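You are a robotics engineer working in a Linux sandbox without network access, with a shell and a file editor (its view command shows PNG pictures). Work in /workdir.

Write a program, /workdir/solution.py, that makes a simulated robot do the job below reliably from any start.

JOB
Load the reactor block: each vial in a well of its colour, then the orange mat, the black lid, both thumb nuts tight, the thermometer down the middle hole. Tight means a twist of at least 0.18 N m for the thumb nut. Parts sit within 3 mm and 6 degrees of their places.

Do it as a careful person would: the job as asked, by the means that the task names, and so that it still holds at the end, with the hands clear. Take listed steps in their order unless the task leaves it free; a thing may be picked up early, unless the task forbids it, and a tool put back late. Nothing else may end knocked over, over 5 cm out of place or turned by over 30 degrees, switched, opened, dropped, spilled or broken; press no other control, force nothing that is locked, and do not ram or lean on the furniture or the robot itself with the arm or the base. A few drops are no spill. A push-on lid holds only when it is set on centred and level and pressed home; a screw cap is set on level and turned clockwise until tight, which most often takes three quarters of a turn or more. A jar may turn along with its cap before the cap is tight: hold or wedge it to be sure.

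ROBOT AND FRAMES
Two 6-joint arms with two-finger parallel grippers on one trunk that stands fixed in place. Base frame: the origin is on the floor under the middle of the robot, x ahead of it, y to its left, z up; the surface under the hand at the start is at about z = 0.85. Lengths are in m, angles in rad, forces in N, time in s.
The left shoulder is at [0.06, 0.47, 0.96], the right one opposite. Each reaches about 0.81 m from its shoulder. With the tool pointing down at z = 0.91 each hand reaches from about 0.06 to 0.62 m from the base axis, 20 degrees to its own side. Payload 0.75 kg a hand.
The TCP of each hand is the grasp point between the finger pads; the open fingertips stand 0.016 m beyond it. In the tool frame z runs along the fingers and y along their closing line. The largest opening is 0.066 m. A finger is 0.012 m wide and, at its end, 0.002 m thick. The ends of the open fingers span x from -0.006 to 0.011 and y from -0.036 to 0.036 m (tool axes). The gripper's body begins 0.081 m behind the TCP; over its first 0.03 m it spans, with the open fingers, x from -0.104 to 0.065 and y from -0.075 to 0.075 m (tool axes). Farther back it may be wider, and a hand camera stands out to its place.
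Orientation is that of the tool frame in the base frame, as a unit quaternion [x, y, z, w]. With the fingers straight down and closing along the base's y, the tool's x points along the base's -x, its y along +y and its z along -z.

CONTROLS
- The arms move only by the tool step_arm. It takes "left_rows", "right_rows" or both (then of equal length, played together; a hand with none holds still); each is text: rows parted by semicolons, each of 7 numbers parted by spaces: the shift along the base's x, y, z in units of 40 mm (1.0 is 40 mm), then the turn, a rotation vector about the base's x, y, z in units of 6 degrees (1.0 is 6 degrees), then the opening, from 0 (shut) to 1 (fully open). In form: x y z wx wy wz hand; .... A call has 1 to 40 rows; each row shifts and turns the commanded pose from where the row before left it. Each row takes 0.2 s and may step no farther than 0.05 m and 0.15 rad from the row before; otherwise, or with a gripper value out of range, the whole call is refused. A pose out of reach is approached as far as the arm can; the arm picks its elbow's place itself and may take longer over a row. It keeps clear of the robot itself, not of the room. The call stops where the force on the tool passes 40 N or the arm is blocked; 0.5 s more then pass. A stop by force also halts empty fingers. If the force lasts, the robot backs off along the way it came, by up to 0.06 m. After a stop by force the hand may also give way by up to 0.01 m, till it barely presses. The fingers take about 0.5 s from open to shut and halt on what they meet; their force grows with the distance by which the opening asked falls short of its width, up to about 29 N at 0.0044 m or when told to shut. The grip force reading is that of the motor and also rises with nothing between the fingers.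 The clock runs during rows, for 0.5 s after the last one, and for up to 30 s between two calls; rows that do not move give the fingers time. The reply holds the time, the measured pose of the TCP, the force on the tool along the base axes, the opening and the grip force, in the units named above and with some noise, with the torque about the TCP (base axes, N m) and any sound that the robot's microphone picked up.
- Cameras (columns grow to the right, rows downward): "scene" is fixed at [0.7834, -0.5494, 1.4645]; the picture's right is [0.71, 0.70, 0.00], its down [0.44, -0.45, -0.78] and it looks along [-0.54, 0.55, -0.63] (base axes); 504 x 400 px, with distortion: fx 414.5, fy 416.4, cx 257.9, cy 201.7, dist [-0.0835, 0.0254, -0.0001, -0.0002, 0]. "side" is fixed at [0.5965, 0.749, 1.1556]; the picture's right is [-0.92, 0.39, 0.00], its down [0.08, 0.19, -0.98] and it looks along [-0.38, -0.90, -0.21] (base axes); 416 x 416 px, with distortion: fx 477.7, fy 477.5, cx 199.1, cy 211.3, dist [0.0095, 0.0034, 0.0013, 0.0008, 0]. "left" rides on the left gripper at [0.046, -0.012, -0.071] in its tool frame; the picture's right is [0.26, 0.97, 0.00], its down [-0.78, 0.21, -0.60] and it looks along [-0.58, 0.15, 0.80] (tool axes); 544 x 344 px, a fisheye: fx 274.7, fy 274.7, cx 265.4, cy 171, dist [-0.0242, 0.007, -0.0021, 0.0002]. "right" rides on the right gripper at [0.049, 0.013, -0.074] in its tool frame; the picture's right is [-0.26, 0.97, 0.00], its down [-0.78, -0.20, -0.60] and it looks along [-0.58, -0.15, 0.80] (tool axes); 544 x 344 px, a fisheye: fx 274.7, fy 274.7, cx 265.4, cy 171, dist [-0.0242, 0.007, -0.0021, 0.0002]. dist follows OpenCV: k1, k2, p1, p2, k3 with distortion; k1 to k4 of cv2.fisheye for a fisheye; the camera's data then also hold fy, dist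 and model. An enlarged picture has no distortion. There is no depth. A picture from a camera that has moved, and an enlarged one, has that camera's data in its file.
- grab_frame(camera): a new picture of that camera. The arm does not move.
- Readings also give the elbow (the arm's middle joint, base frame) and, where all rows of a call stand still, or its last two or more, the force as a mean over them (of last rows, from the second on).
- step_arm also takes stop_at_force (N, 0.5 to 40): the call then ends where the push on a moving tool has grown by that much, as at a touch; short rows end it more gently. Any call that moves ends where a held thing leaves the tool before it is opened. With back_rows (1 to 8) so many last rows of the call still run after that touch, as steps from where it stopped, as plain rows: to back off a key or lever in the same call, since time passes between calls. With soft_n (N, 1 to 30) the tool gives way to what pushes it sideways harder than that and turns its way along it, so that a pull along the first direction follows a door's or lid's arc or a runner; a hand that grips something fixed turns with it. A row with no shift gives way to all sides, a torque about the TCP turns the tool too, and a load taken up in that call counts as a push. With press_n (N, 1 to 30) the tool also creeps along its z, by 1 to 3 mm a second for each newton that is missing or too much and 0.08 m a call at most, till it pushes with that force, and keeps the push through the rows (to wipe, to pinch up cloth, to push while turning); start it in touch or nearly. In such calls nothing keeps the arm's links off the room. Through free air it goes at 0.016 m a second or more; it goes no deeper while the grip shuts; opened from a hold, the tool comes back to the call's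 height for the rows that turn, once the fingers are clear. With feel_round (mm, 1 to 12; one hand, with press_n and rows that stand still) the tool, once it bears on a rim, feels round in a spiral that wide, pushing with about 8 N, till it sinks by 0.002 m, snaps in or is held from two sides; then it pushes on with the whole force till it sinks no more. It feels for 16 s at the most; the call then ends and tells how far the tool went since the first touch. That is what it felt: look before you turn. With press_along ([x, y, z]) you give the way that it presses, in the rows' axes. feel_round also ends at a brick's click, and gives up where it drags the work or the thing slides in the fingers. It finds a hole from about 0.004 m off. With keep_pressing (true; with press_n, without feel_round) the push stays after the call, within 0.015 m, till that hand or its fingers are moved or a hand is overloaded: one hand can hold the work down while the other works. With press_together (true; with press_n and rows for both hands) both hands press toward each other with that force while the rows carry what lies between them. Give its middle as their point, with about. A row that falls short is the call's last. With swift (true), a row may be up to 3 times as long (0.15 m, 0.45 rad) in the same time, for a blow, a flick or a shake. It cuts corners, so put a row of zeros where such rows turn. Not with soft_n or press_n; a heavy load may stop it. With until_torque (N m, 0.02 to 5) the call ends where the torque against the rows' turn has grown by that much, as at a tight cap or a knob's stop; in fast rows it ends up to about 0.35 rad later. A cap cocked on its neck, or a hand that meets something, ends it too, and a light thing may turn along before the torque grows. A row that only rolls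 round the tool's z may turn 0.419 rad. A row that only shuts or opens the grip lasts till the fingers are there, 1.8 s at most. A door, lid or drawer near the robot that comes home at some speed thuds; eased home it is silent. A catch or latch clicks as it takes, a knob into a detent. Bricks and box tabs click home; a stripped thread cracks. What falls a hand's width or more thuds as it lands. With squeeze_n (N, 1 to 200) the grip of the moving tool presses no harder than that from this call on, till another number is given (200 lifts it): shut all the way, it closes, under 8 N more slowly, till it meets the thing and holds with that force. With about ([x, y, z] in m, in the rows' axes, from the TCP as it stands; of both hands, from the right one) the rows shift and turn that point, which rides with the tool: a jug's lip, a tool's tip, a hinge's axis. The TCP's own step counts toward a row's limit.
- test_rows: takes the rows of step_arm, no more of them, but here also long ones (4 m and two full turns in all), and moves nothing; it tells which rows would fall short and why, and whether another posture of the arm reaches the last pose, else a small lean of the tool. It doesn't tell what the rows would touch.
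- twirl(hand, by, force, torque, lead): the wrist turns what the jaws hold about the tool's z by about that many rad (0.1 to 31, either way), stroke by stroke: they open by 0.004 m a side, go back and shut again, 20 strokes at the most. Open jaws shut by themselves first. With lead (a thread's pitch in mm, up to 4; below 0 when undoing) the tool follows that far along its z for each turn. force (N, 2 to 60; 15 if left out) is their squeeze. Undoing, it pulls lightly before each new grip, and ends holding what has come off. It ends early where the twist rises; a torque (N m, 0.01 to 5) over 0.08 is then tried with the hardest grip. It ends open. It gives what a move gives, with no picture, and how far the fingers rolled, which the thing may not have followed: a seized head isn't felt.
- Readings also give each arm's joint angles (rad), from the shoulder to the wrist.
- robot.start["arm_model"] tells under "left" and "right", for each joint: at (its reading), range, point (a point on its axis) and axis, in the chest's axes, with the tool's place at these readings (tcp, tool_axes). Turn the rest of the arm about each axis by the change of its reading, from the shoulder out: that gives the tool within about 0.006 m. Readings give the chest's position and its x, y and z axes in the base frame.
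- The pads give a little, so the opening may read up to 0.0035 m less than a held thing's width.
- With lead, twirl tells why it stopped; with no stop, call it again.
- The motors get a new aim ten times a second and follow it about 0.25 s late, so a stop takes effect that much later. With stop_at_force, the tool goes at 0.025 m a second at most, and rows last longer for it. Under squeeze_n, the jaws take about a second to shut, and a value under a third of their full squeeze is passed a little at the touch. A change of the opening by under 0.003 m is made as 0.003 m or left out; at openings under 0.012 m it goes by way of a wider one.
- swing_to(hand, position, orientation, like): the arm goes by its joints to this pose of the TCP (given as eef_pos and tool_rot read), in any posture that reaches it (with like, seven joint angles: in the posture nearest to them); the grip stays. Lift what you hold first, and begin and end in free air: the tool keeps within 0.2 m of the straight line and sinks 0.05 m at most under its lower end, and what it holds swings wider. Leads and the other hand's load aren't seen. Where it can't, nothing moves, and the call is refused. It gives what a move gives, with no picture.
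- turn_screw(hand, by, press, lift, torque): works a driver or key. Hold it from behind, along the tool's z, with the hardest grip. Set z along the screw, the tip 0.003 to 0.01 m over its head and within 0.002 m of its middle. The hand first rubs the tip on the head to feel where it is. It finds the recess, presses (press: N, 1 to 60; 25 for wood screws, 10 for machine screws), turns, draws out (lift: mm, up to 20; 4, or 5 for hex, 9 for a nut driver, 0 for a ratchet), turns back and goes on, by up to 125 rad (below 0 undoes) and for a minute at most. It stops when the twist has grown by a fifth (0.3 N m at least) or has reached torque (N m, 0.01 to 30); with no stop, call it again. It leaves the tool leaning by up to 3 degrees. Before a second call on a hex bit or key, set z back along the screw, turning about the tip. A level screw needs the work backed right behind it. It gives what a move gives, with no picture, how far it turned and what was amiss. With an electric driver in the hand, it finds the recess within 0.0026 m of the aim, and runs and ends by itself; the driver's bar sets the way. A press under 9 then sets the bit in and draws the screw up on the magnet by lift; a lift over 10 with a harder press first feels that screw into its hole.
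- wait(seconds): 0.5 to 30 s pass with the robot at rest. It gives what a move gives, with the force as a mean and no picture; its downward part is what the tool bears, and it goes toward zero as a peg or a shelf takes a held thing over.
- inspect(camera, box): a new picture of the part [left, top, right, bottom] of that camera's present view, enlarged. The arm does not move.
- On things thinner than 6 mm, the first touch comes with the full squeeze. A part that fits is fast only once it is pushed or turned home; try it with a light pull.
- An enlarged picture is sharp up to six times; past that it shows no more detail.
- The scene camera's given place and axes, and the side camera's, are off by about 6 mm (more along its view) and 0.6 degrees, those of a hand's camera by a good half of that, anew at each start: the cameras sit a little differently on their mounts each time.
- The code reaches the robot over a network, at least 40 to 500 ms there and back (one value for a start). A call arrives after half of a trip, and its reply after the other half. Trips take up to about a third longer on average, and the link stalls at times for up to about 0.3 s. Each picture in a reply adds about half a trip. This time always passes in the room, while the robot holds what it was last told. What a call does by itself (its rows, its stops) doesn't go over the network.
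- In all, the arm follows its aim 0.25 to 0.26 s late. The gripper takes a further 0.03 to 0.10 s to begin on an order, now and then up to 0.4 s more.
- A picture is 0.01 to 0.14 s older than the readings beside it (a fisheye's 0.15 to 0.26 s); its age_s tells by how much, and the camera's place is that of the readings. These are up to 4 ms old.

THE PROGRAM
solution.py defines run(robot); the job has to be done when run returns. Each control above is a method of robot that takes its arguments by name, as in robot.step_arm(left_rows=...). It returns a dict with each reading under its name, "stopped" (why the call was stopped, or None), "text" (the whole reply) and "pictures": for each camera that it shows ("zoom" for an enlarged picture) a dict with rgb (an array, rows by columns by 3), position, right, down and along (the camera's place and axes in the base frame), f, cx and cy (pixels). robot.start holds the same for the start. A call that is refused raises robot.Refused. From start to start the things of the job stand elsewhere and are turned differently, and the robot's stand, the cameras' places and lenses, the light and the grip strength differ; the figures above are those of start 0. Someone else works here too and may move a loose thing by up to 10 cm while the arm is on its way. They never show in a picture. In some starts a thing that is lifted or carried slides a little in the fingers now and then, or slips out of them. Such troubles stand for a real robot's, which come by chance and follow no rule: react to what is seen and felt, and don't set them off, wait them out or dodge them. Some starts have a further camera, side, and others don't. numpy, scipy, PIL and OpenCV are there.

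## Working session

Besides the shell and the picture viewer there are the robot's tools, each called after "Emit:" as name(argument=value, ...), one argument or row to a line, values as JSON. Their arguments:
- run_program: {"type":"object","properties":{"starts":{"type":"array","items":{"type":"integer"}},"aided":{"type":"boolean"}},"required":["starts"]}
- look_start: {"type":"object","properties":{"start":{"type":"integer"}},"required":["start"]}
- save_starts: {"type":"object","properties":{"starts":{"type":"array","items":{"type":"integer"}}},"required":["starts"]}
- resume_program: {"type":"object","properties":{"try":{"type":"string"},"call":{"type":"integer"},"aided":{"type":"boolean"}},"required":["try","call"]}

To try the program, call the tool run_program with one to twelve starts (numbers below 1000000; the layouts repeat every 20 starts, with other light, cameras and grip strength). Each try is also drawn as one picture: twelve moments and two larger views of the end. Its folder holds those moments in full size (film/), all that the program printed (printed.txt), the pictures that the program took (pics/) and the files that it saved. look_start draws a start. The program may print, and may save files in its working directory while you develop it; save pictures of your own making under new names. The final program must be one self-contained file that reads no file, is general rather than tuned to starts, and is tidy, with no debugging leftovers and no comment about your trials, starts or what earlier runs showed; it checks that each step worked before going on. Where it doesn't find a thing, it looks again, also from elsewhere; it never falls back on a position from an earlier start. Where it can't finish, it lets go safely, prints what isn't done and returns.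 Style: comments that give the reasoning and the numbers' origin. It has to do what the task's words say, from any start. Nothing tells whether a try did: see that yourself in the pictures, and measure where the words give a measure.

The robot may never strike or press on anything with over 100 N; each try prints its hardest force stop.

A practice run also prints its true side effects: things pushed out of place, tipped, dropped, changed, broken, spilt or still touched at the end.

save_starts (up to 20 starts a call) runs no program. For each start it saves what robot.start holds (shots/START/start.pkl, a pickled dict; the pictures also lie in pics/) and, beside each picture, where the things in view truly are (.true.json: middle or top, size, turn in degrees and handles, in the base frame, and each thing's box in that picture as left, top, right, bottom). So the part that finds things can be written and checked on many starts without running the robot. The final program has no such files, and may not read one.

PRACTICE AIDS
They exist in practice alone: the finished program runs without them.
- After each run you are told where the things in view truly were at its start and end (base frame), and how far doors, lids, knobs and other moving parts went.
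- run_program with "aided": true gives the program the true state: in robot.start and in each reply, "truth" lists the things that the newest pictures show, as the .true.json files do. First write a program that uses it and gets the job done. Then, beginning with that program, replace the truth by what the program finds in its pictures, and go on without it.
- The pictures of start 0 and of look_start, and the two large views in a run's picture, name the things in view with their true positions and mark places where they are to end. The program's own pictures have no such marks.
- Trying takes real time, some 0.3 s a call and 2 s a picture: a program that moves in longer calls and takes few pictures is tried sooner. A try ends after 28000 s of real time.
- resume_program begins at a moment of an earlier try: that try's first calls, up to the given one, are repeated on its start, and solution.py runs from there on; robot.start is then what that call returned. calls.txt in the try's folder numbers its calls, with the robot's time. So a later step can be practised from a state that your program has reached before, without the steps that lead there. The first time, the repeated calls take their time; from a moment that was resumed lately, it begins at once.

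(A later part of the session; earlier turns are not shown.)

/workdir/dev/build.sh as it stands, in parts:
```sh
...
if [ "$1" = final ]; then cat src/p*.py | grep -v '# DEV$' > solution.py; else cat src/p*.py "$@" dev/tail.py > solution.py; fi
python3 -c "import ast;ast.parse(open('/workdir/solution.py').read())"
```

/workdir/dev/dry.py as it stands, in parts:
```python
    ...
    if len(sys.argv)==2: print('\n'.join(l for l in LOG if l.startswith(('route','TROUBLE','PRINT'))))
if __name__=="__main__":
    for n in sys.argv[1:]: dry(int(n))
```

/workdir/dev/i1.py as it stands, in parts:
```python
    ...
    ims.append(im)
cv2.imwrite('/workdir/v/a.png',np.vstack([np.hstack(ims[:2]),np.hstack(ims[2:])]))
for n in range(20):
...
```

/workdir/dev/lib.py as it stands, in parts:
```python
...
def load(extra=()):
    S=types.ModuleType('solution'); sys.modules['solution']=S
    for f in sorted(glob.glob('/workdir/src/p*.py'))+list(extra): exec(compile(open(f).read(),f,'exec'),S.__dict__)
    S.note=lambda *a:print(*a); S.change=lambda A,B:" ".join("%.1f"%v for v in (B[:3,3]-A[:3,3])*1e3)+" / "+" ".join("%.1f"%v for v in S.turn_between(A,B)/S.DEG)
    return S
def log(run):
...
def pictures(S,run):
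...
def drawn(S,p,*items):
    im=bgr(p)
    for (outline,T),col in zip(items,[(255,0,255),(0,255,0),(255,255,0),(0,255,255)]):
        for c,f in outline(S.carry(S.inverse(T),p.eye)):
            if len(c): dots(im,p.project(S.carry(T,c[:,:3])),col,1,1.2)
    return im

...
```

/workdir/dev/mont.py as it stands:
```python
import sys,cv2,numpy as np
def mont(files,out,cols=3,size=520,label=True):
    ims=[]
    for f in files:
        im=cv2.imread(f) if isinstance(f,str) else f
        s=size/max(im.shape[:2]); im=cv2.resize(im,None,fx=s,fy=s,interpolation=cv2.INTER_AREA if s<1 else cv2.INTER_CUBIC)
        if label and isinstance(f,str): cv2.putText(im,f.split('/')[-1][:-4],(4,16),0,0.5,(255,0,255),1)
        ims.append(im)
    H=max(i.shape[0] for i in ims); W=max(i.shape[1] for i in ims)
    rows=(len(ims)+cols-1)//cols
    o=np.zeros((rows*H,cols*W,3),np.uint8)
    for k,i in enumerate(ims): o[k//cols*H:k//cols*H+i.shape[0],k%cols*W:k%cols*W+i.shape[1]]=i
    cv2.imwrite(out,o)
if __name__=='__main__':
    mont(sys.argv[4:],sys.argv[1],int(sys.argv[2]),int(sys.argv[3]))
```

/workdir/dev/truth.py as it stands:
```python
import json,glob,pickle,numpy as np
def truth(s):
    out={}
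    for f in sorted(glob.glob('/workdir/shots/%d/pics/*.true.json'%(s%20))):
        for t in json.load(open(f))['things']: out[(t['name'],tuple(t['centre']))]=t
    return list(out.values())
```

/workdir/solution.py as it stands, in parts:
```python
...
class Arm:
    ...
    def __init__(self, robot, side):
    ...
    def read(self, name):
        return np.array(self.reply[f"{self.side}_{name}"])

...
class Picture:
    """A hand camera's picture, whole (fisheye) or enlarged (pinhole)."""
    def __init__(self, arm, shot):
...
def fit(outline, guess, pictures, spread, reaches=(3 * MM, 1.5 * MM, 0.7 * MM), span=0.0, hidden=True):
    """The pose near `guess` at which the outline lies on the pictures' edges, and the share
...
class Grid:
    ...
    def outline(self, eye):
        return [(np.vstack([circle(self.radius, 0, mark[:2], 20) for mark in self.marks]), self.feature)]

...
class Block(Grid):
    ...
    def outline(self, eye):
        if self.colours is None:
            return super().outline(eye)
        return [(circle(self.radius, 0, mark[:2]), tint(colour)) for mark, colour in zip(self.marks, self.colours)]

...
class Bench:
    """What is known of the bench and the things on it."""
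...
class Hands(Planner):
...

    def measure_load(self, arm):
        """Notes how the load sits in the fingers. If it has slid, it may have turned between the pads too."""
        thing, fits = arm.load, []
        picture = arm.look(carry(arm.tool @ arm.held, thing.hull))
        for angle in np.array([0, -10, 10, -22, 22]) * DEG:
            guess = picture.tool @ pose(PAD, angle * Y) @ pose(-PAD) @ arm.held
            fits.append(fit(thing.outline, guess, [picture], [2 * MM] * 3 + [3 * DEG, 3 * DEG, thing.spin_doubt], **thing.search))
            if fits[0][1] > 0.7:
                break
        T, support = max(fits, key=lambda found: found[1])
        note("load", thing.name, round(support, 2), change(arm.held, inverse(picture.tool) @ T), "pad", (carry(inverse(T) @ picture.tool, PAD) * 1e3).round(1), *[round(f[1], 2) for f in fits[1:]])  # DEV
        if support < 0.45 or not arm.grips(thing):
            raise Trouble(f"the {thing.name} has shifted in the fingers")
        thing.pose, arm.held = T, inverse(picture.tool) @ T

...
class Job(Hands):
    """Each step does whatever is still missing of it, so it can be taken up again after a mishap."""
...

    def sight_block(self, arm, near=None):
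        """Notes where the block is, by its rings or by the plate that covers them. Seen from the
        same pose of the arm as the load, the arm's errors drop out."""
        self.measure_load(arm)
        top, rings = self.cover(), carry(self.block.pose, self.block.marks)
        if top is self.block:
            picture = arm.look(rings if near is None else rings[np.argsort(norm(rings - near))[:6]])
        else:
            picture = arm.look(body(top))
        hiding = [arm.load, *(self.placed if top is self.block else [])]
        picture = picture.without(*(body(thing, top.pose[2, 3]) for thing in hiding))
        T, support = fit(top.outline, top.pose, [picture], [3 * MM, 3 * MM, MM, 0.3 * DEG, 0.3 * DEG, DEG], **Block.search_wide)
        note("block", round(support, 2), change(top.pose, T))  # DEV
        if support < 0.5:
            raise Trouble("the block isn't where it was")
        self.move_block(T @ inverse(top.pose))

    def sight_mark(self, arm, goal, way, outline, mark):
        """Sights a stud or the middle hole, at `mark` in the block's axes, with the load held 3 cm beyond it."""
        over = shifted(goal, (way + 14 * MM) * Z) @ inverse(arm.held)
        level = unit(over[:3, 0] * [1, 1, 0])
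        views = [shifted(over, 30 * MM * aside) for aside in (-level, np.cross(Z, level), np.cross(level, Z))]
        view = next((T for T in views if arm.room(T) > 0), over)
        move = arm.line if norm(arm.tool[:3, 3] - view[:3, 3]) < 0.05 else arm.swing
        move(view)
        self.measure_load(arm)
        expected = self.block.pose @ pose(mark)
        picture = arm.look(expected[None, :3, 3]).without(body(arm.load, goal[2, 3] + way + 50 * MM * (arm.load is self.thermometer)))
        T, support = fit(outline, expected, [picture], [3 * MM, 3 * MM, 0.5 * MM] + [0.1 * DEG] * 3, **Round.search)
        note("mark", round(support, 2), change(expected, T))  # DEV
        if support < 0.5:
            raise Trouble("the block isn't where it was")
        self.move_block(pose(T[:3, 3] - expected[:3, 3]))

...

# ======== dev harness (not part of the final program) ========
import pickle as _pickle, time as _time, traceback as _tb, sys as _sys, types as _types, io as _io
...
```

```bash
cd /workdir
for n in 313 301 305 304; do echo == $n; sed -n '/CHECKPOINT tight/,$p' runs/023_start$n/notes.txt | grep -v " aim \| nudge\|fits \|find block\|plate " | cut -c1-170 | head -24; done
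```

```text
== 313
1102 2349 CHECKPOINT tight
1102 2349 route thermometer left to goal cost 9.9 1.6 4.3 lean [30, 30]
1105 2357 check thermometer 1.0 -0.8 0.3 -0.4 / 0.3 1.6 0.0
1108 2365 grip thermometer 0.0252 32.7 0.2 -1.1 1.4 / -0.3 -0.1 -0.3
1112 2370 load thermometer 0.65 -2.8 2.0 1.3 / -1.4 -2.7 0.8 pad [-0.1 -1.1 62.2] 0.63 0.4 0.36 0.27
1117 2379 load thermometer 0.64 1.4 -1.8 -1.4 / 1.3 1.1 -0.7 pad [ 0.3 -1.8 61.7] 0.52 0.39 0.41 0.25
1120 2383 mark 0.54 -9.7 -2.0 0.1 / -0.0 -0.0 -0.0
1128 2401 rim 0 0.8 -0.4 0.1 0.8 / 0.4 0.5 0.0
1129 2403   slide 39 -0.5 0.5 -0.5 -0.5 / -0.1 -0.1 0.2
1130 2405   slide 29 0.7 0.2 -0.2 0.7 / 0.1 -0.1 0.1
1131 2408   slide 20 0.1 0.6 0.6 0.1 / 0.0 -0.1 0.2
1132 2410   slide 10 0.3 0.5 -0.8 0.3 / -0.1 0.1 0.1
1133 2412   slide 0 -0.9 0.5 -0.4 -0.9 / -0.2 -0.1 -0.1
1139 2422 confirm thermometer 0.9 0.6 -0.5 -1.1 / 0.1 -0.1 0.0
1139 2422 CHECKPOINT p15
== 301
1248 2139 CHECKPOINT tight
1248 2139 route thermometer left to goal cost 9.9 1.5 4.3 lean [30, 30]
1252 2148 check thermometer 0.92 0.5 -1.7 0.9 / -0.8 -0.5 -0.0
1258 2159 grip thermometer 0.0256 21.3 0.9 -1.3 -0.9 / -0.4 -0.4 0.1
1262 2163 load thermometer 0.82 -1.1 0.5 1.0 / 0.4 -0.4 -0.2 pad [-0.2 -0.6 60.4]
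1268 2171 load thermometer 0.84 0.0 -0.6 0.2 / 0.5 0.1 -0.3 pad [-0.4 -0.4 60.6]
1270 2172 mark 0.0 0.0 0.0 0.0 / 0.0 0.0 0.0
1270 2172 TROUBLE the block isn't where it was
1309 2229 CHECKPOINT tight
1314 2243 load thermometer 0.73 1.1 0.1 -1.0 / -0.1 1.0 0.1 pad [-0.2 -0.8 60.3]
1317 2245 mark 0.0 0.0 0.0 0.0 / 0.0 0.0 0.0
1317 2245 TROUBLE the block isn't where it was
1356 2302 CHECKPOINT tight
1362 2316 load thermometer 0.84 0.5 0.1 -0.6 / -0.1 0.4 0.1 pad [-0.1 -1.1 60.1]
1370 2322 mark 0.0 0.0 0.0 0.0 / 0.0 0.0 0.0
1370 2322 TROUBLE the block isn't where it was
1411 2380 CHECKPOINT tight
1417 2395 load thermometer 0.8 -0.0 0.3 -0.0 / -0.3 -0.1 0.2 pad [-0.1 -1.2 60.1]
1420 2397 mark 0.0 0.0 0.0 0.0 / 0.0 0.0 0.0
1420 2397 TROUBLE the block isn't where it was
1460 2454 CHECKPOINT tight
1466 2469 load thermometer 0.74 0.1 0.1 -0.1 / -0.1 -0.0 0.1 pad [ 0.  -1.4 60. ]
1472 2473 mark 0.62 1.3 -0.8 0.2 / -0.0 -0.0 0.0
1477 2482 rim 0 -0.4 -0.3 2.2 -0.4 / 1.0 0.1 0.4
== 305
1124 1905 CHECKPOINT tight
1124 1905 route thermometer right to goal cost 19.6 6.2 9.4 lean [51, 50]
1129 1917 check thermometer 0.91 -0.8 0.9 3.1 / 1.2 -0.1 0.0
1135 1927 grip thermometer 0.0255 33.0 -0.3 2.0 -4.4 / 0.2 0.2 0.5
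1138 1930 load thermometer 0.91 -0.4 -1.7 1.6 / 0.3 0.4 0.3 pad [ 0.2  0.9 57.9]
1138 1930 TROUBLE the thermometer can't be set there with this grip
1176 1982 CHECKPOINT tight
1177 1988 TROUBLE the thermometer can't be set there with this grip
1218 2037 CHECKPOINT tight
1219 2043 TROUBLE the thermometer can't be set there with this grip
1259 2092 CHECKPOINT tight
1260 2098 TROUBLE the thermometer can't be set there with this grip
1300 2146 CHECKPOINT tight
1301 2151 TROUBLE the thermometer can't be set there with this grip
1312 2175 set down 8.7 2.2 1.7 6.9 / 1.1 -0.6 -0.0
== 304
1021 2003 CHECKPOINT tight
1021 2003 route thermometer right to goal cost 20.5 5.8 10.6 lean [51, 50]
1026 2016 check thermometer 0.98 -0.7 0.6 3.0 / 1.3 0.3 0.0
1030 2024 grip thermometer 0.0255 27.9 0.1 0.7 -1.7 / 0.3 -0.0 0.1
1034 2029 load thermometer 0.87 -0.7 -0.8 1.2 / 0.5 0.2 0.5 pad [ 0.   0.5 60.6]
1040 2046 load thermometer 0.8 -0.5 0.6 0.3 / -0.3 -0.1 -0.3 pad [-0.1  0.4 61.2]
1042 2047 mark 0.0 0.0 0.0 0.0 / 0.0 0.0 0.0
1042 2047 TROUBLE the block isn't where it was
1084 2112 CHECKPOINT tight
1091 2128 load thermometer 0.73 0.2 0.3 -0.2 / -0.2 0.1 -0.2 pad [-0.1  0.6 60.9]
1093 2130 mark 0.0 0.0 0.0 0.0 / 0.0 0.0 0.0
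1093 2130 TROUBLE the block isn't where it was
1137 2195 CHECKPOINT tight
1143 2210 load thermometer 0.89 0.1 -0.4 -0.5 / 0.2 0.0 0.2 pad [ 0.2  0.8 60.5]
1147 2213 mark 0.0 0.0 0.0 0.0 / 0.0 0.0 0.0
1147 2213 TROUBLE the block isn't where it was
1189 2277 CHECKPOINT tight
1194 2291 load thermometer 0.7 0.1 1.2 0.6 / -0.6 0.4 -0.7 pad [-0.   0.9 60.8]
1197 2293 mark 0.0 0.0 0.0 0.0 / 0.0 0.0 0.0
1197 2293 TROUBLE the block isn't where it was
1244 2363 CHECKPOINT tight
1249 2377 load thermometer 0.89 -0.7 -1.2 -0.5 / 0.6 -0.5 0.7 pad [ 0.3  0.9 61. ]
1253 2381 mark 0.0 0.0 0.0 0.0 / 0.0 0.0 0.0
1253 2381 TROUBLE the block isn't where it was
```

```bash
cd /workdir && cat > dev/tm.py <<'E'
import pickle,glob,sys,os,numpy as np,time
for d in sorted(glob.glob('/workdir/runs/%s*'%sys.argv[1])):
    if not os.path.exists(d+'/log.pkl'): continue
    L=pickle.load(open(d+'/log.pkl','rb'))[1:]; t=0; rows=[]
    for n,k,r in L:
        t1=r.get('time',t); rows.append((n!='step_arm',t1-t,r['real'],t1)); t=t1
    A=np.array(rows); cps={l.split()[3]:int(l.split()[0]) for l in open(d+'/notes.txt') if 'CHECKPOINT' in l}
    cum=np.cumsum(A[:,2]); first={}
    for l in open(d+'/notes.txt'):
        if 'CHECKPOINT' in l: first.setdefault(l.split()[3],int(l.split()[0]))
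    print(d[-8:],'real min',round(cum[-1]/60),'pics',int(A[:,0].sum()),round(A[A[:,0]==1,2].sum()/60),'moves',round(A[A[:,0]==0,2].sum()/60),{c:(int(A[min(first[c],len(A))-1,3]),round(cum[min(first[c],len(A))-1]/60)) for c in('p1','p10','p12','down','tight') if c in first},'end',time.strftime('%H:%M',time.gmtime(os.path.getmtime(d+'/log.pkl'))))
E
python3 dev/tm.py 023; python3 dev/tm.py 018; python3 dev/tm.py 022; ls -la --time-style=full-iso runs/023_start313 | head -40
```

```text
start301 real min 97 pics 259 12 moves 85 {'p1': (223, 7), 'p10': (1038, 32), 'p12': (1257, 40), 'down': (1944, 67), 'tight': (2139, 75)} end 03:43
start302 real min 95 pics 224 10 moves 85 {'p1': (225, 6), 'p10': (1138, 35), 'p12': (1320, 41), 'down': (1754, 60), 'tight': (1962, 72)} end 03:41
start304 real min 95 pics 201 10 moves 85 {'p1': (252, 6), 'p10': (1233, 37), 'p12': (1389, 42), 'down': (1856, 62), 'tight': (2003, 71)} end 03:38
start305 real min 84 pics 204 8 moves 76 {'p1': (313, 10), 'p10': (1069, 34), 'p12': (1180, 37), 'down': (1678, 57), 'tight': (1905, 70)} end 03:27
start307 real min 113 pics 321 14 moves 100 {'p1': (226, 6), 'p10': (1899, 54), 'p12': (2266, 68), 'down': (2738, 95), 'tight': (2959, 105)} end 04:00
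start309 real min 99 pics 205 10 moves 90 {'p1': (246, 7), 'p10': (1201, 35), 'p12': (1340, 40), 'down': (1859, 60), 'tight': (2173, 77)} end 03:45
start312 real min 101 pics 234 10 moves 91 {'p1': (227, 7), 'p10': (1109, 34), 'p12': (1221, 38), 'down': (2038, 71), 'tight': (2200, 81)} end 03:47
start313 real min 97 pics 156 8 moves 89 {'p1': (276, 7), 'p10': (1190, 37), 'p12': (1441, 45), 'down': (2050, 72), 'tight': (2349, 93)} end 03:40
start316 real min 94 pics 252 11 moves 84 {'p1': (198, 5), 'p10': (946, 31), 'p12': (1065, 34), 'down': (1885, 62), 'tight': (2059, 73)} end 03:39
start317 real min 163 pics 533 19 moves 144 {'p1': (560, 16), 'p10': (3007, 101), 'p12': (3522, 112), 'down': (4229, 144), 'tight': (4414, 156)} end 04:51
start318 real min 94 pics 216 11 moves 83 {'p1': (279, 7), 'p10': (1319, 38), 'p12': (1481, 44), 'down': (2092, 74)} end 03:39
start319 real min 89 pics 209 8 moves 81 {'p1': (420, 13), 'p10': (1223, 37), 'p12': (1335, 41), 'down': (2048, 69), 'tight': (2241, 84)} end 03:35
_start40 real min 5 pics 30 1 moves 4 {} end 22:54
_start46 real min 23 pics 97 2 moves 20 {} end 23:12
_start58 real min 32 pics 113 4 moves 29 {} end 23:21
_start63 real min 5 pics 30 1 moves 4 {} end 22:54
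_start46 real min 48 pics 43 1 moves 46 {'p12': (1627, 48), 'down': (1627, 48)} end 01:35
total 6764
drwxr-xr-x  4 agent agent    4096 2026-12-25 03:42:30.671917873 +0000 .
drwxr-xr-x 84 agent agent    4096 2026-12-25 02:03:50.768965912 +0000 ..
-rw-r--r--  1 agent agent   24647 1970-01-01 00:00:00.000000000 +0000 calls.txt
-rw-r--r--  1 agent agent   15237 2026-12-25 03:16:19.703689791 +0000 cp_down.pkl
-rw-r--r--  1 agent agent   15051 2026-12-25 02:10:36.128896758 +0000 cp_p1.pkl
-rw-r--r--  1 agent agent   15404 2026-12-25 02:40:19.730836029 +0000 cp_p10.pkl
-rw-r--r--  1 agent agent   15402 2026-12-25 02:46:58.258411968 +0000 cp_p11.pkl
-rw-r--r--  1 agent agent   15400 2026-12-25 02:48:46.439781880 +0000 cp_p12.pkl
-rw-r--r--  1 agent agent   15408 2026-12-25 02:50:37.877586661 +0000 cp_p13.pkl
-rw-r--r--  1 agent agent   15415 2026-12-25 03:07:51.767081866 +0000 cp_p14.pkl
-rw-r--r--  1 agent agent   15416 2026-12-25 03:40:08.855539159 +0000 cp_p15.pkl
-rw-r--r--  1 agent agent   15386 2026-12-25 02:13:27.234176352 +0000 cp_p2.pkl
-rw-r--r--  1 agent agent   15382 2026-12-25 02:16:11.926149009 +0000 cp_p3.pkl
-rw-r--r--  1 agent agent   15392 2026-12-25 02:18:41.098412655 +0000 cp_p4.pkl
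-rw-r--r--  1 agent agent   15393 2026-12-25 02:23:07.439716968 +0000 cp_p5.pkl
-rw-r--r--  1 agent agent   15401 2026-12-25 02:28:14.659122517 +0000 cp_p6.pkl
-rw-r--r--  1 agent agent   15407 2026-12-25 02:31:04.229062853 +0000 cp_p7.pkl
-rw-r--r--  1 agent agent   15398 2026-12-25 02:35:34.753755417 +0000 cp_p8.pkl
-rw-r--r--  1 agent agent   15401 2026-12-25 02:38:32.668180992 +0000 cp_p9.pkl
-rw-r--r--  1 agent agent   15240 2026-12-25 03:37:17.846834094 +0000 cp_tight.pkl
drwxr-xr-x  2 agent agent    4096 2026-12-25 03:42:30.575917869 +0000 film
-rw-r--r--  1 agent agent 1408140 1970-01-01 00:00:00.000000000 +0000 film.png
-rw-r--r--  1 agent agent 5045099 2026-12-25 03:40:29.091912745 +0000 log.pkl
-rw-r--r--  1 agent agent   30948 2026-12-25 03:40:08.855539159 +0000 notes.txt
drwxr-xr-x  2 agent agent   12288 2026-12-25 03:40:08.832594733 +0000 pics
-rw-r--r--  1 agent agent      29 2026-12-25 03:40:08.855539159 +0000 printed.txt
-rw-r--r--  1 agent agent   97452 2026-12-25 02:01:49.808957085 +0000 solution.py
```

```bash
cd /workdir && for n in 301 302 307 312 316 319; do echo == $n; sed '/CHECKPOINT tight/,$d' runs/023_start$n/notes.txt | grep -v " aim \|fits \|find block\|plate \|slide" | grep -B5 -A1 TROUBLE | cut -c1-150 ; done
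```

```text
== 301
883 1511   nudge 2.4 -0.3
884 1513 grip thumb nut 0.026 20.9 1.2 0.1 -0.0 / -0.2 -0.3 -0.0
887 1515 load thumb nut 0.72 0.4 -1.0 0.0 / 0.4 1.3 0.1 pad [0.3 0.3 8.9]
892 1529 load thumb nut 0.76 0.2 -0.1 -1.5 / -0.4 -2.7 -0.1 pad [0.1 0.6 7.4]
894 1530 mark 0.26 -1.5 -4.2 -0.0 / -0.0 -0.0 -0.0
894 1530 TROUBLE the block isn't where it was
904 1551   nudge 3.9 3.9
--
1131 1949 gauge 0.68 -0.1 -0.4 0.2 / 0.0 0.3 0.0 919.8 [(0.374, 0.023, 0.926, -72, 0), (0.384, -0.155, 0.927, 128, 0)]
1134 1954 grip thumb nut 0.0241 20.6 -1.2 -0.2 0.8 / 0.1 0.1 0.2
1135 1960 wring None 1.1 0.5 -0.2 / -0.5 1.5 -179.5 [-0.19 -0.08  0.07]
1137 1964 stroke left 22 0.0
1142 1977 gauge 0.4 0.4 -1.5 -0.7 / 0.2 0.2 0.0 919.0 [(0.374, 0.023, 0.926, -73, 0), (0.383, -0.155, 0.926, -51, 0)]
1142 1977 TROUBLE the thumb nut isn't on its stud
1217 2079 thermometer 0.82 2.3 0.1 0.4 / 0.3 -1.6 -0.0
== 302
121 225 confirm red vial 1.0 -0.2 0.0 0.7 / -0.0 -0.2 0.0
121 225 CHECKPOINT p1
121 225 route yellow vial right to goal cost 5.5 1.0 0.5 lean [10, 10]
125 231 check yellow vial 1.0 0.2 0.4 0.5 / 0.2 -0.1 0.0
129 238   nudge 3.0 3.0
130 239 TROUBLE the fingers met something beside the yellow vial
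204 347 thermometer 0.9 1.2 0.3 1.1 / 0.3 -1.0 0.0
== 307
111 214 rim 0 -3.3 -0.5 -0.5 -3.3 / -0.8 0.8 -0.1
119 226 confirm blue vial 0.96 0.1 0.1 0.5 / -0.1 0.1 -0.0
119 226 CHECKPOINT p1
119 226 route purple vial right to goal cost 11.0 2.7 4.3 lean [31, 30]
124 237 check purple vial 0.0 -4.1 6.8 -0.3 / -0.3 -0.4 -0.0
124 237 TROUBLE the purple vial isn't where it was
204 360 thermometer 0.89 1.4 -0.2 1.0 / 0.3 -1.1 -0.0
210 388 close thumb nut 0.87 1 [0.431 0.19  0.862]
216 400 close thumb nut 0.89 1 [0.368 0.149 0.88 ]
216 400 route purple vial right to goal cost 11.0 2.7 4.3 lean [30, 30]
223 419 check purple vial 0.2 -3.6 4.4 -1.0 / -1.0 -0.4 -0.0
223 419 TROUBLE the purple vial isn't where it was
302 539 thermometer 0.89 1.6 -0.4 0.6 / 0.0 -0.9 0.0
309 570 close thumb nut 0.87 1 [0.368 0.149 0.879]
315 582 close thumb nut 0.89 1 [0.431 0.19  0.862]
315 582 route purple vial right to goal cost 10.9 2.6 4.3 lean [31, 30]
320 598 check purple vial 0.19 -4.0 4.0 -0.6 / -0.9 -0.6 -0.0
320 598 TROUBLE the purple vial isn't where it was
396 717 thermometer 0.87 1.8 -0.2 0.7 / 0.2 -1.1 -0.0
--
409 760 route purple vial right to goal cost 10.9 2.6 4.3 lean [31, 30]
414 777 check purple vial 0.89 -0.9 -0.5 0.4 / -0.4 1.4 -0.0
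420 789 grip purple vial 0.014 17.7 0.5 0.6 0.1 / -0.1 -0.8 -0.0
425 795 load purple vial 0.88 0.7 -1.0 0.3 / 1.0 1.0 0.6 pad [ 0.8  0.3 37. ]
431 810 load purple vial 0.41 -3.7 2.8 -3.0 / -1.6 -8.2 -1.1 pad [-0.8  0.6 36.6] 0.41 0.0 0.26 0.0
431 810 TROUBLE the purple vial has shifted in the fingers
440 838   nudge 3.7 3.2
--
1049 1966 confirm orange mat 0.85 -0.1 0.5 -0.9 / -0.1 0.0 -0.1
1049 1966 CHECKPOINT p11
1049 1966 route black lid right to goal cost 4.4 0.0 0.4 lean [1, 0]
1053 1973 check black lid 1.0 -0.2 -1.0 0.6 / -0.3 0.1 0.1
1056 1979 grip black lid 0.058 33.9 -1.0 0.1 0.7 / 0.0 0.1 -0.3
1057 1982 TROUBLE the right arm stopped: stopped in row 7 (right hand): the held thing left the tool; the commanded pose is now the measured one
1137 2103 thermometer 0.9 1.7 -0.2 0.5 / 0.2 -0.9 0.0
== 312
799 1406 rim 4 6.2 0.7 1.3 6.6 / 0.8 0.1 -0.1
803 1410 load thumb nut 0.74 -0.1 0.4 0.3 / -1.3 -0.1 -0.5 pad [-0.2 -1.5  8.9]
805 1411 mark 1.0 0.2 -0.5 -0.0 / -0.0 -0.0 0.0
810 1421   nudge 6.1 5.9
811 1422 rim 5 5.9 1.0 2.8 6.1 / 0.0 -0.4 0.4
812 1424 TROUBLE the thumb nut doesn't go in
819 1438   nudge 2.8 2.8
== 316
647 1065 confirm black lid 0.71 -0.2 0.1 -1.5 / -0.3 -0.3 -0.1
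647 1065 CHECKPOINT p12
655 1080 close thumb nut 0.99 1 [0.518 0.003 0.879]
655 1080 route thumb nut right to goal cost 10.3 2.1 4.3 lean [30, 30]
663 1100 check thumb nut 0.22 -3.6 -2.1 -4.5 / -0.5 0.4 -0.0
663 1100 TROUBLE the thumb nut isn't where it was
740 1202 thermometer 0.91 1.7 0.4 0.5 / 0.5 -1.1 0.0
--
754 1232 close thumb nut 0.9 1 [0.471 0.13  0.862]
760 1243 close thumb nut 0.92 1 [0.453 0.059 0.879]
760 1243 route thumb nut left to [ 0.301 -0.006  0.85 ] cost 8.5 0.4 0.2 lean [10, 10]
764 1253 check thumb nut 0.76 -0.5 -0.2 0.0 / 0.1 -0.2 0.0
768 1261   nudge 1.9 3.3
769 1262 TROUBLE the fingers met something beside the thumb nut
842 1361 thermometer 0.89 1.2 -0.1 0.7 / 0.2 -0.9 -0.0
== 319
771 1386   nudge 1.6 1.6
771 1386 set down 1.6 0.3 -0.3 -0.4 / -0.1 -0.1 -0.1
776 1391 check thumb nut 0.76 0.3 -0.6 0.6 / 0.6 -0.8 -0.0
776 1391 route thumb nut right to goal cost 4.0 0.0 0.0 lean [1, 0]
784 1414 check thumb nut 0.0 -6.4 -1.7 2.3 / 0.0 0.0 0.0
784 1414 TROUBLE the thumb nut isn't where it was
867 1535 thermometer 0.87 1.8 -0.2 0.6 / 0.0 -1.0 0.0
```

```bash
cd /workdir && cat > dev/replay.py <<'E'
"""replays a run's own solution.py on its logged replies; records the single-picture fits and the job's state"""
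from lib import *
import inspect,zlib
class End(BaseException): pass
def replay(run):
    d='/workdir/runs/'+run; L=log(run); src=open(d+'/solution.py').read().split('# ======== dev harness')[0]
    S=types.ModuleType('solution'); exec(compile(src,'sol','exec'),S.__dict__)
    S.note=S.checkpoint=S.seen=S.change=S.print=lambda *a:None
    class Rob:
        class Refused(Exception): pass
        start=L[0][2]; i=0
        def __getattr__(s,name):
            def call(**k):
                s.i+=1
                if s.i>=len(L): raise End
                if L[s.i][0]!=name: print('DIVERGED',s.i); raise End
                return L[s.i][2]
            return call
    rob=Rob(); out=[]; fit=S.fit; J=[]
    pi=S.Picture.__init__
    def pinit(p,arm,shot): pi(p,arm,shot); p.call=rob.i; p.file=shot.get('file')
    S.Picture.__init__=pinit
    ji=S.Job.__init__
    def jinit(j,r): ji(j,r); J.append(j)
    S.Job.__init__=jinit
    def spy(outline,guess,pictures,spread,*a,**k):
        r=fit(outline,guess,pictures,spread,*a,**k); f=sys._getframe(1); who=f.f_code.co_name
        if who in('check','measure_load','sight_block','sight_mark','confirm','gauge'):
            p=pictures[0]; job=J[0]; th=getattr(outline,'__self__',None)
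            out.append(dict(who=who,call=p.call,file=p.file,thing=job.things.index(th) if th in job.things else None,name=getattr(th,'name','block' if th else outline.__name__),guess=guess,T=r[0],support=r[1],spread=spread,k=k,
              side=p.arm.side,q=p.q,tool=p.tool,camera=p.camera,f=p.f,middle=p.middle,opening=p.opening,open=zlib.compress(np.packbits(p.open>.5).tobytes()),shape=p.open.shape,bench=p.arm.bench_colour,held=p.arm.held,load=job.things.index(p.arm.load) if p.arm.load else None,
              block=job.block.pose,rack=job.rack.pose,colours=job.block.colours,poses=[t.pose for t in job.things],placed=[job.things.index(t) for t in job.placed],truth=L[p.call][2].get('truth'),drawn=job.thermometer.drawn))
        return r
    S.fit=spy
    try: S.run(rob)
    except End: pass
    pickle.dump(out,open('/workdir/dev/cache2/%s.pkl'%run,'wb')); print(run,len(out),rob.i,len(L))
if __name__=='__main__':
    for run in sys.argv[1:]: replay(run)
E
cat >> dev/lib.py <<'E'
def fits(run): return pickle.load(open('/workdir/dev/cache2/%s.pkl'%run,'rb'))
def pic(S,r):
    import zlib
    p=S.Picture.__new__(S.Picture); p.rgb=cv2.GaussianBlur(cv2.imread(r['file'])[...,::-1]/r['bench'],(0,0),.6); p.lens=None
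    for k in('f','middle','camera','tool','opening','q'): setattr(p,k,r[k])
    p.eye=p.camera[:3,3]; p.open=np.unpackbits(np.frombuffer(zlib.decompress(r['open']),np.uint8))[:np.prod(r['shape'])].reshape(r['shape']).astype(np.float32)
    return p
def bench_of(S,r):
    b=S.Job.__new__(S.Job); S.Bench.__init__(b,[]); b.block.pose,b.rack.pose,b.block.colours=r['block'],r['rack'],r['colours']
    for t,T in zip(b.things,r['poses']): t.pose=T
    b.placed=[b.things[k] for k in r['placed']]; b.thermometer.drawn=r['drawn']; return b
def outline_of(S,r):
    b=bench_of(S,r)
    if r['thing'] is None: return b.block.outline if r['name']=='block' else getattr(S,r['name'])
    t=b.things[r['thing']]; return t.seated_outline if r['who']=='confirm' else t.outline
def show(S,r,T=None,size=None):
    p=pic(S,r); o=outline_of(S,r); im=drawn(S,p,(o,r['guess']),(o,r['T'] if T is None else T))
    e=cv2.Canny(np.uint8(p.open*255),50,100)>0; im[e]=(0,255,255)
    cv2.putText(im,'%s %d %s %s %.2f'%(r['file'].split('/')[-3][-3:],r['call'],r['who'],r['name'],r['support']),(4,20),0,.7,(0,0,255),2)
    return im if size is None else cv2.resize(im,(size,size),interpolation=cv2.INTER_AREA)
def sheet(ims,cols=4,size=480,out='/workdir/v/a.png'):
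    ims=[cv2.resize(i,(size,int(size*i.shape[0]/i.shape[1])),interpolation=cv2.INTER_AREA) for i in ims]; h=max(i.shape[0] for i in ims)
    ims=[np.pad(i,((0,h-i.shape[0]),(0,0),(0,0))) for i in ims]; ims+=[0*ims[0]]*(-len(ims)%cols)
    cv2.imwrite(out,np.vstack([np.hstack(ims[k:k+cols]) for k in range(0,len(ims),cols)]))
E
mkdir -p dev/cache2; time (ls runs | grep ^023 | OMP_NUM_THREADS=1 xargs -P2 -n1 python3 dev/replay.py)
```

```text
023_start302 132 1359 1360
023_start301 159 1499 1500
023_start304 141 1270 1271
023_start305 148 1320 1321
023_start309 141 1344 1345
023_start307 147 1767 1768
023_start312 148 1459 1460
023_start313 156 1147 1148
023_start316 140 1461 1462
023_start318 130 1392 1393
Still running in the background as job /tmp/bash_jobs.1000/3e9bab95cff6 (pid 7133).
```

```bash
cd /workdir && cat > dev/j1.py <<'E'
from lib import *
import collections
S=load(); R=[r for f in sorted(glob.glob('dev/cache2/023*')) for r in pickle.load(open(f,'rb'))]
G=collections.defaultdict(dict)
for r in R:
    k=(r['who'],r['name'].split()[-1]); key=(r['file'])
    if key not in G[k] or r['support']>G[k][key]['support']: G[k][key]=r
for k,v in G.items():
    s=np.array([r['support'] for r in v.values()]); print(k,len(s),np.sort(s)[:7].round(2),np.median(s).round(2))
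low=[r for k,v in G.items() for r in v.values() if r['support']<.55 and k[1]!='hole_outline']
print(len(low)); sheet([show(S,r) for r in low[:20]],5,400)
E
python3 dev/j1.py
```

```text
('check', 'vial') 256 [0.   0.19 0.2  0.64 0.84 0.86 0.88] 0.98
('measure_load', 'vial') 406 [0.41 0.44 0.5  0.55 0.61 0.61 0.64] 1.0
('sight_block', 'block') 169 [0.   0.   0.75 0.85 0.89 0.89 0.89] 0.99
('confirm', 'vial') 120 [0.62 0.71 0.83 0.87 0.91 0.91 0.91] 1.0
('check', 'mat') 14 [0.87 0.88 0.89 0.89 0.91 0.91 0.92] 0.92
('measure_load', 'mat') 31 [0.72 0.79 0.79 0.8  0.8  0.82 0.83] 0.89
('confirm', 'mat') 12 [0.77 0.8  0.81 0.81 0.81 0.82 0.82] 0.82
('check', 'lid') 13 [0.95 0.95 0.96 0.97 0.97 0.99 1.  ] 1.0
('measure_load', 'lid') 36 [0.65 0.71 0.74 0.76 0.77 0.78 0.82] 0.91
('sight_block', 'mat') 24 [0.67 0.78 0.8  0.81 0.81 0.81 0.83] 0.83
('confirm', 'lid') 12 [0.71 0.71 0.71 0.72 0.73 0.74 0.75] 0.75
('check', 'nut') 66 [0.   0.22 0.51 0.54 0.56 0.6  0.6 ] 0.73
('measure_load', 'nut') 98 [0.61 0.61 0.66 0.66 0.66 0.68 0.68] 0.76
('sight_mark', 'stud_outline') 35 [0.26 0.47 0.55 0.74 0.79 0.82 0.82] 0.95
('gauge', 'nut') 283 [0.14 0.14 0.17 0.4  0.52 0.53 0.58] 0.74
('check', 'thermometer') 11 [0.78 0.86 0.88 0.9  0.91 0.92 0.92] 0.92
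('measure_load', 'thermometer') 45 [0.64 0.65 0.7  0.73 0.73 0.74 0.78] 0.84
('sight_mark', 'hole_outline') 34 [0. 0. 0. 0. 0. 0. 0.] 0.0
('confirm', 'thermometer') 5 [0.56 0.87 0.9  0.95 0.97] 0.9
21
```

View /workdir/v/a.png

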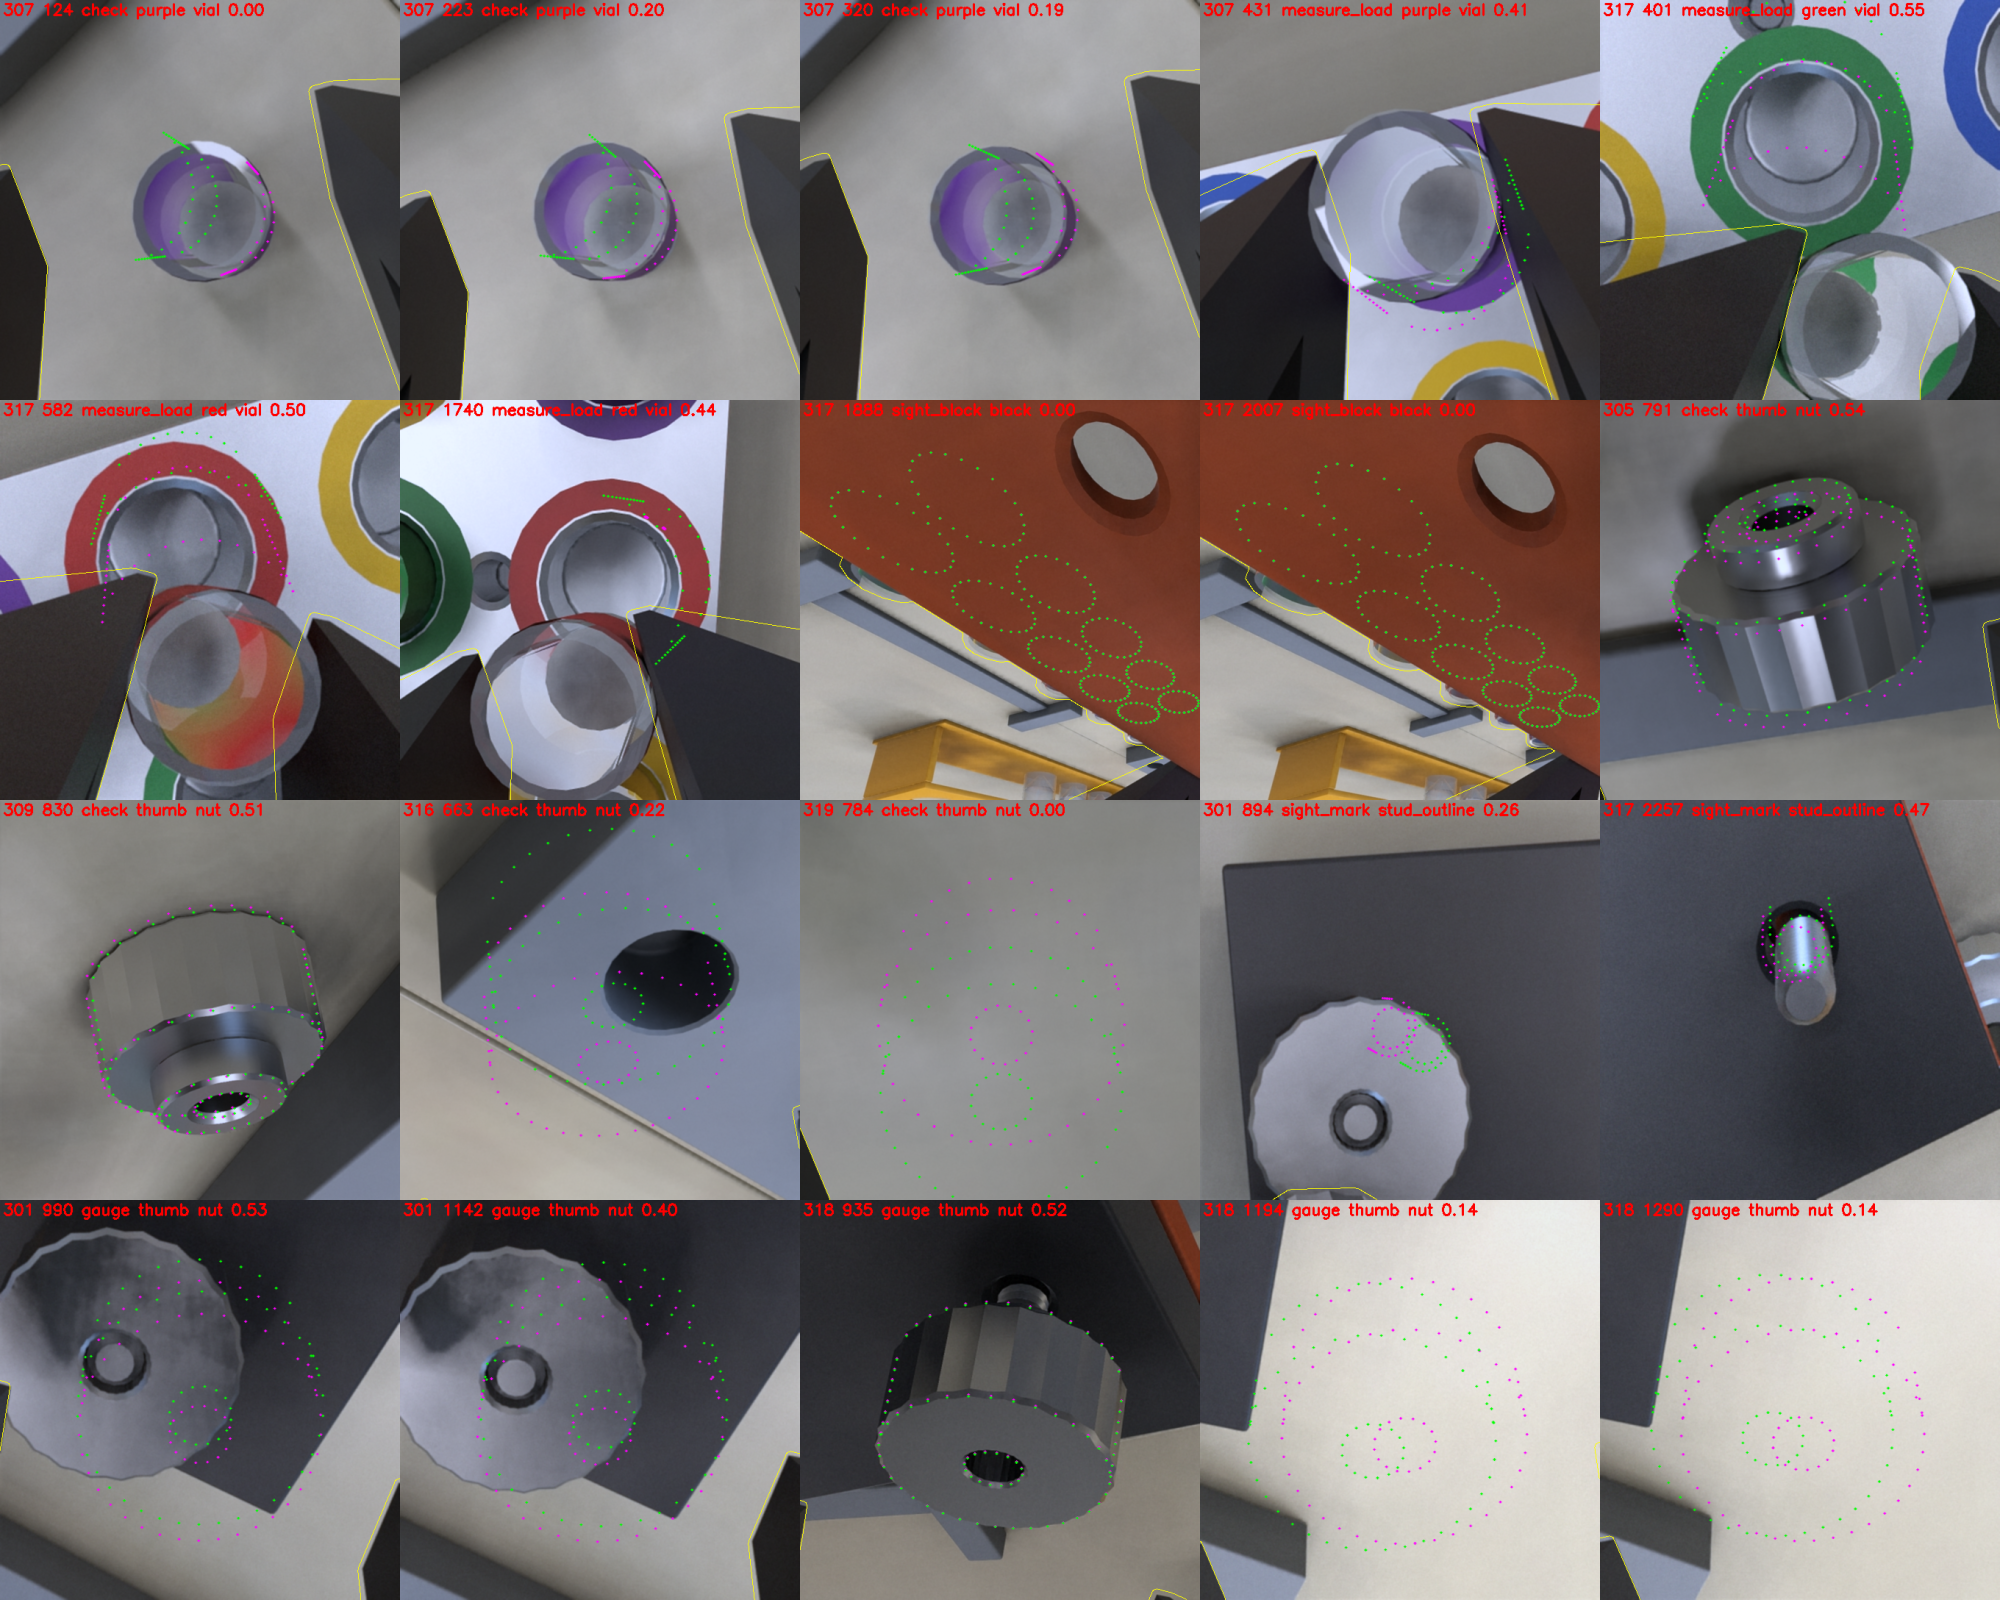

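```bash
cd /workdir && cat > dev/j2.py <<'E'
import pickle,sys,numpy as np
for run in sys.argv[1:]:
    d='/workdir/runs/'+run; L=pickle.load(open(d+'/log.pkl','rb')); N=[l.split() for l in open(d+'/notes.txt') if l[0].isdigit()]
    last=None; lc=0; out=[]
    for i,(n,k,r) in enumerate(L):
        for t in r.get('truth') or []:
            if t['name']=='reactor block':
                v=np.array([t['centre'][0]*1e3,t['centre'][1]*1e3,t['yaw']])
                if last is None: last=v
                if abs(v-last).max()>=2:
                    w=[x[2]+(x[3][:3] if x[2] in('confirm','grip','stroke') else '') for x in N if lc<int(x[0])<=i and x[2] in('confirm','grip','turned','wring','stroke','deeper','rim')]
                    out.append('%d %s %s'%(i,(v-last).round().astype(int).tolist(),','.join(w[-3:]))); last=v
                lc=i
    print(run,' | '.join(out))
E
python3 dev/j2.py 023_start301 023_start313 023_start318 023_start307 023_start312 023_start316| cut -c1-1200; python3 - <<'E'
import pickle
for run,a,b in(('316',640,745),('319',760,875)):
    L=pickle.load(open('/workdir/runs/023_start%s/log.pkl'%run,'rb')); last=None
    for i in range(a,b):
        v=[t['centre'] for t in L[i][2].get('truth') or [] if 'nut' in t['name']]
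        if v and v!=last: print(run,i,L[i][2].get('time'),v); last=v
E
```

```text
023_start301 795 [-3, 0, 1] turned | 841 [-1, 2, 1] turned | 862 [-2, 0, 1] turned | 1101 [-2, -1, -1] turned | 1242 [-2, -1, -1] gripthu
023_start313 747 [-2, 0, 1] turned | 964 [-2, -1, 0] turned | 1002 [-2, 0, 0] wring | 1015 [-2, -1, -1] wring | 1098 [-2, 0, -1] gripthu
023_start318 758 [-2, -1, 0]  | 859 [-2, -1, -1] turned | 947 [-2, 0, 0] turned | 957 [-2, 0, 1] turned | 965 [-2, 1, 1] turned | 984 [-2, 2, 1] turned | 1003 [-4, 0, 2] turned | 1014 [-2, 0, 1]  | 1023 [-1, 2, 0]  | 1043 [-3, -1, 3] turned | 1053 [-3, 0, 1] turned | 1066 [-2, -1, 1]  | 1086 [-2, 1, 2] turned
023_start307 1327 [-2, 0, -2] turned | 1417 [-2, 0, 1] turned | 1442 [-2, 0, 1] turned | 1467 [-2, 2, 1] wring | 1513 [-2, -1, 1] wring
023_start312 1022 [-2, 0, 1] turned | 1088 [-2, -1, 0]  | 1113 [-2, -1, -1]  | 1147 [-2, -1, -2] wring | 1161 [-2, 0, 1] wring
023_start316 975 [-2, -1, -1] turned | 1107 [-2, 1, 1] turned | 1176 [-2, -1, 0] wring
316 640 1056.0 [[0.521, 0.003, 0.876], [0.474, 0.13, 0.858]]
316 658 1097.5 [[0.456, 0.059, 0.876], [0.474, 0.13, 0.858]]
319 760 1371.0 [[0.423, 0.208, 0.886], [0.473, 0.215, 0.858]]
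319 763 1374.3 [[0.424, 0.207, 0.968], [0.473, 0.215, 0.858]]
319 764 1377.2 [[0.256, 0.012, 0.965], [0.473, 0.215, 0.858]]
319 765 1379.3 [[0.255, 0.016, 0.88], [0.473, 0.215, 0.858]]
319 766 1380.2 [[0.255, 0.017, 0.88], [0.473, 0.215, 0.858]]
319 769 1383.1 [[0.255, 0.013, 0.866], [0.473, 0.215, 0.858]]
319 770 1385.0 [[0.255, 0.013, 0.858], [0.473, 0.215, 0.858]]
319 781 1412.8 [[0.246, 0.09, 0.858], [0.473, 0.215, 0.858]]
```

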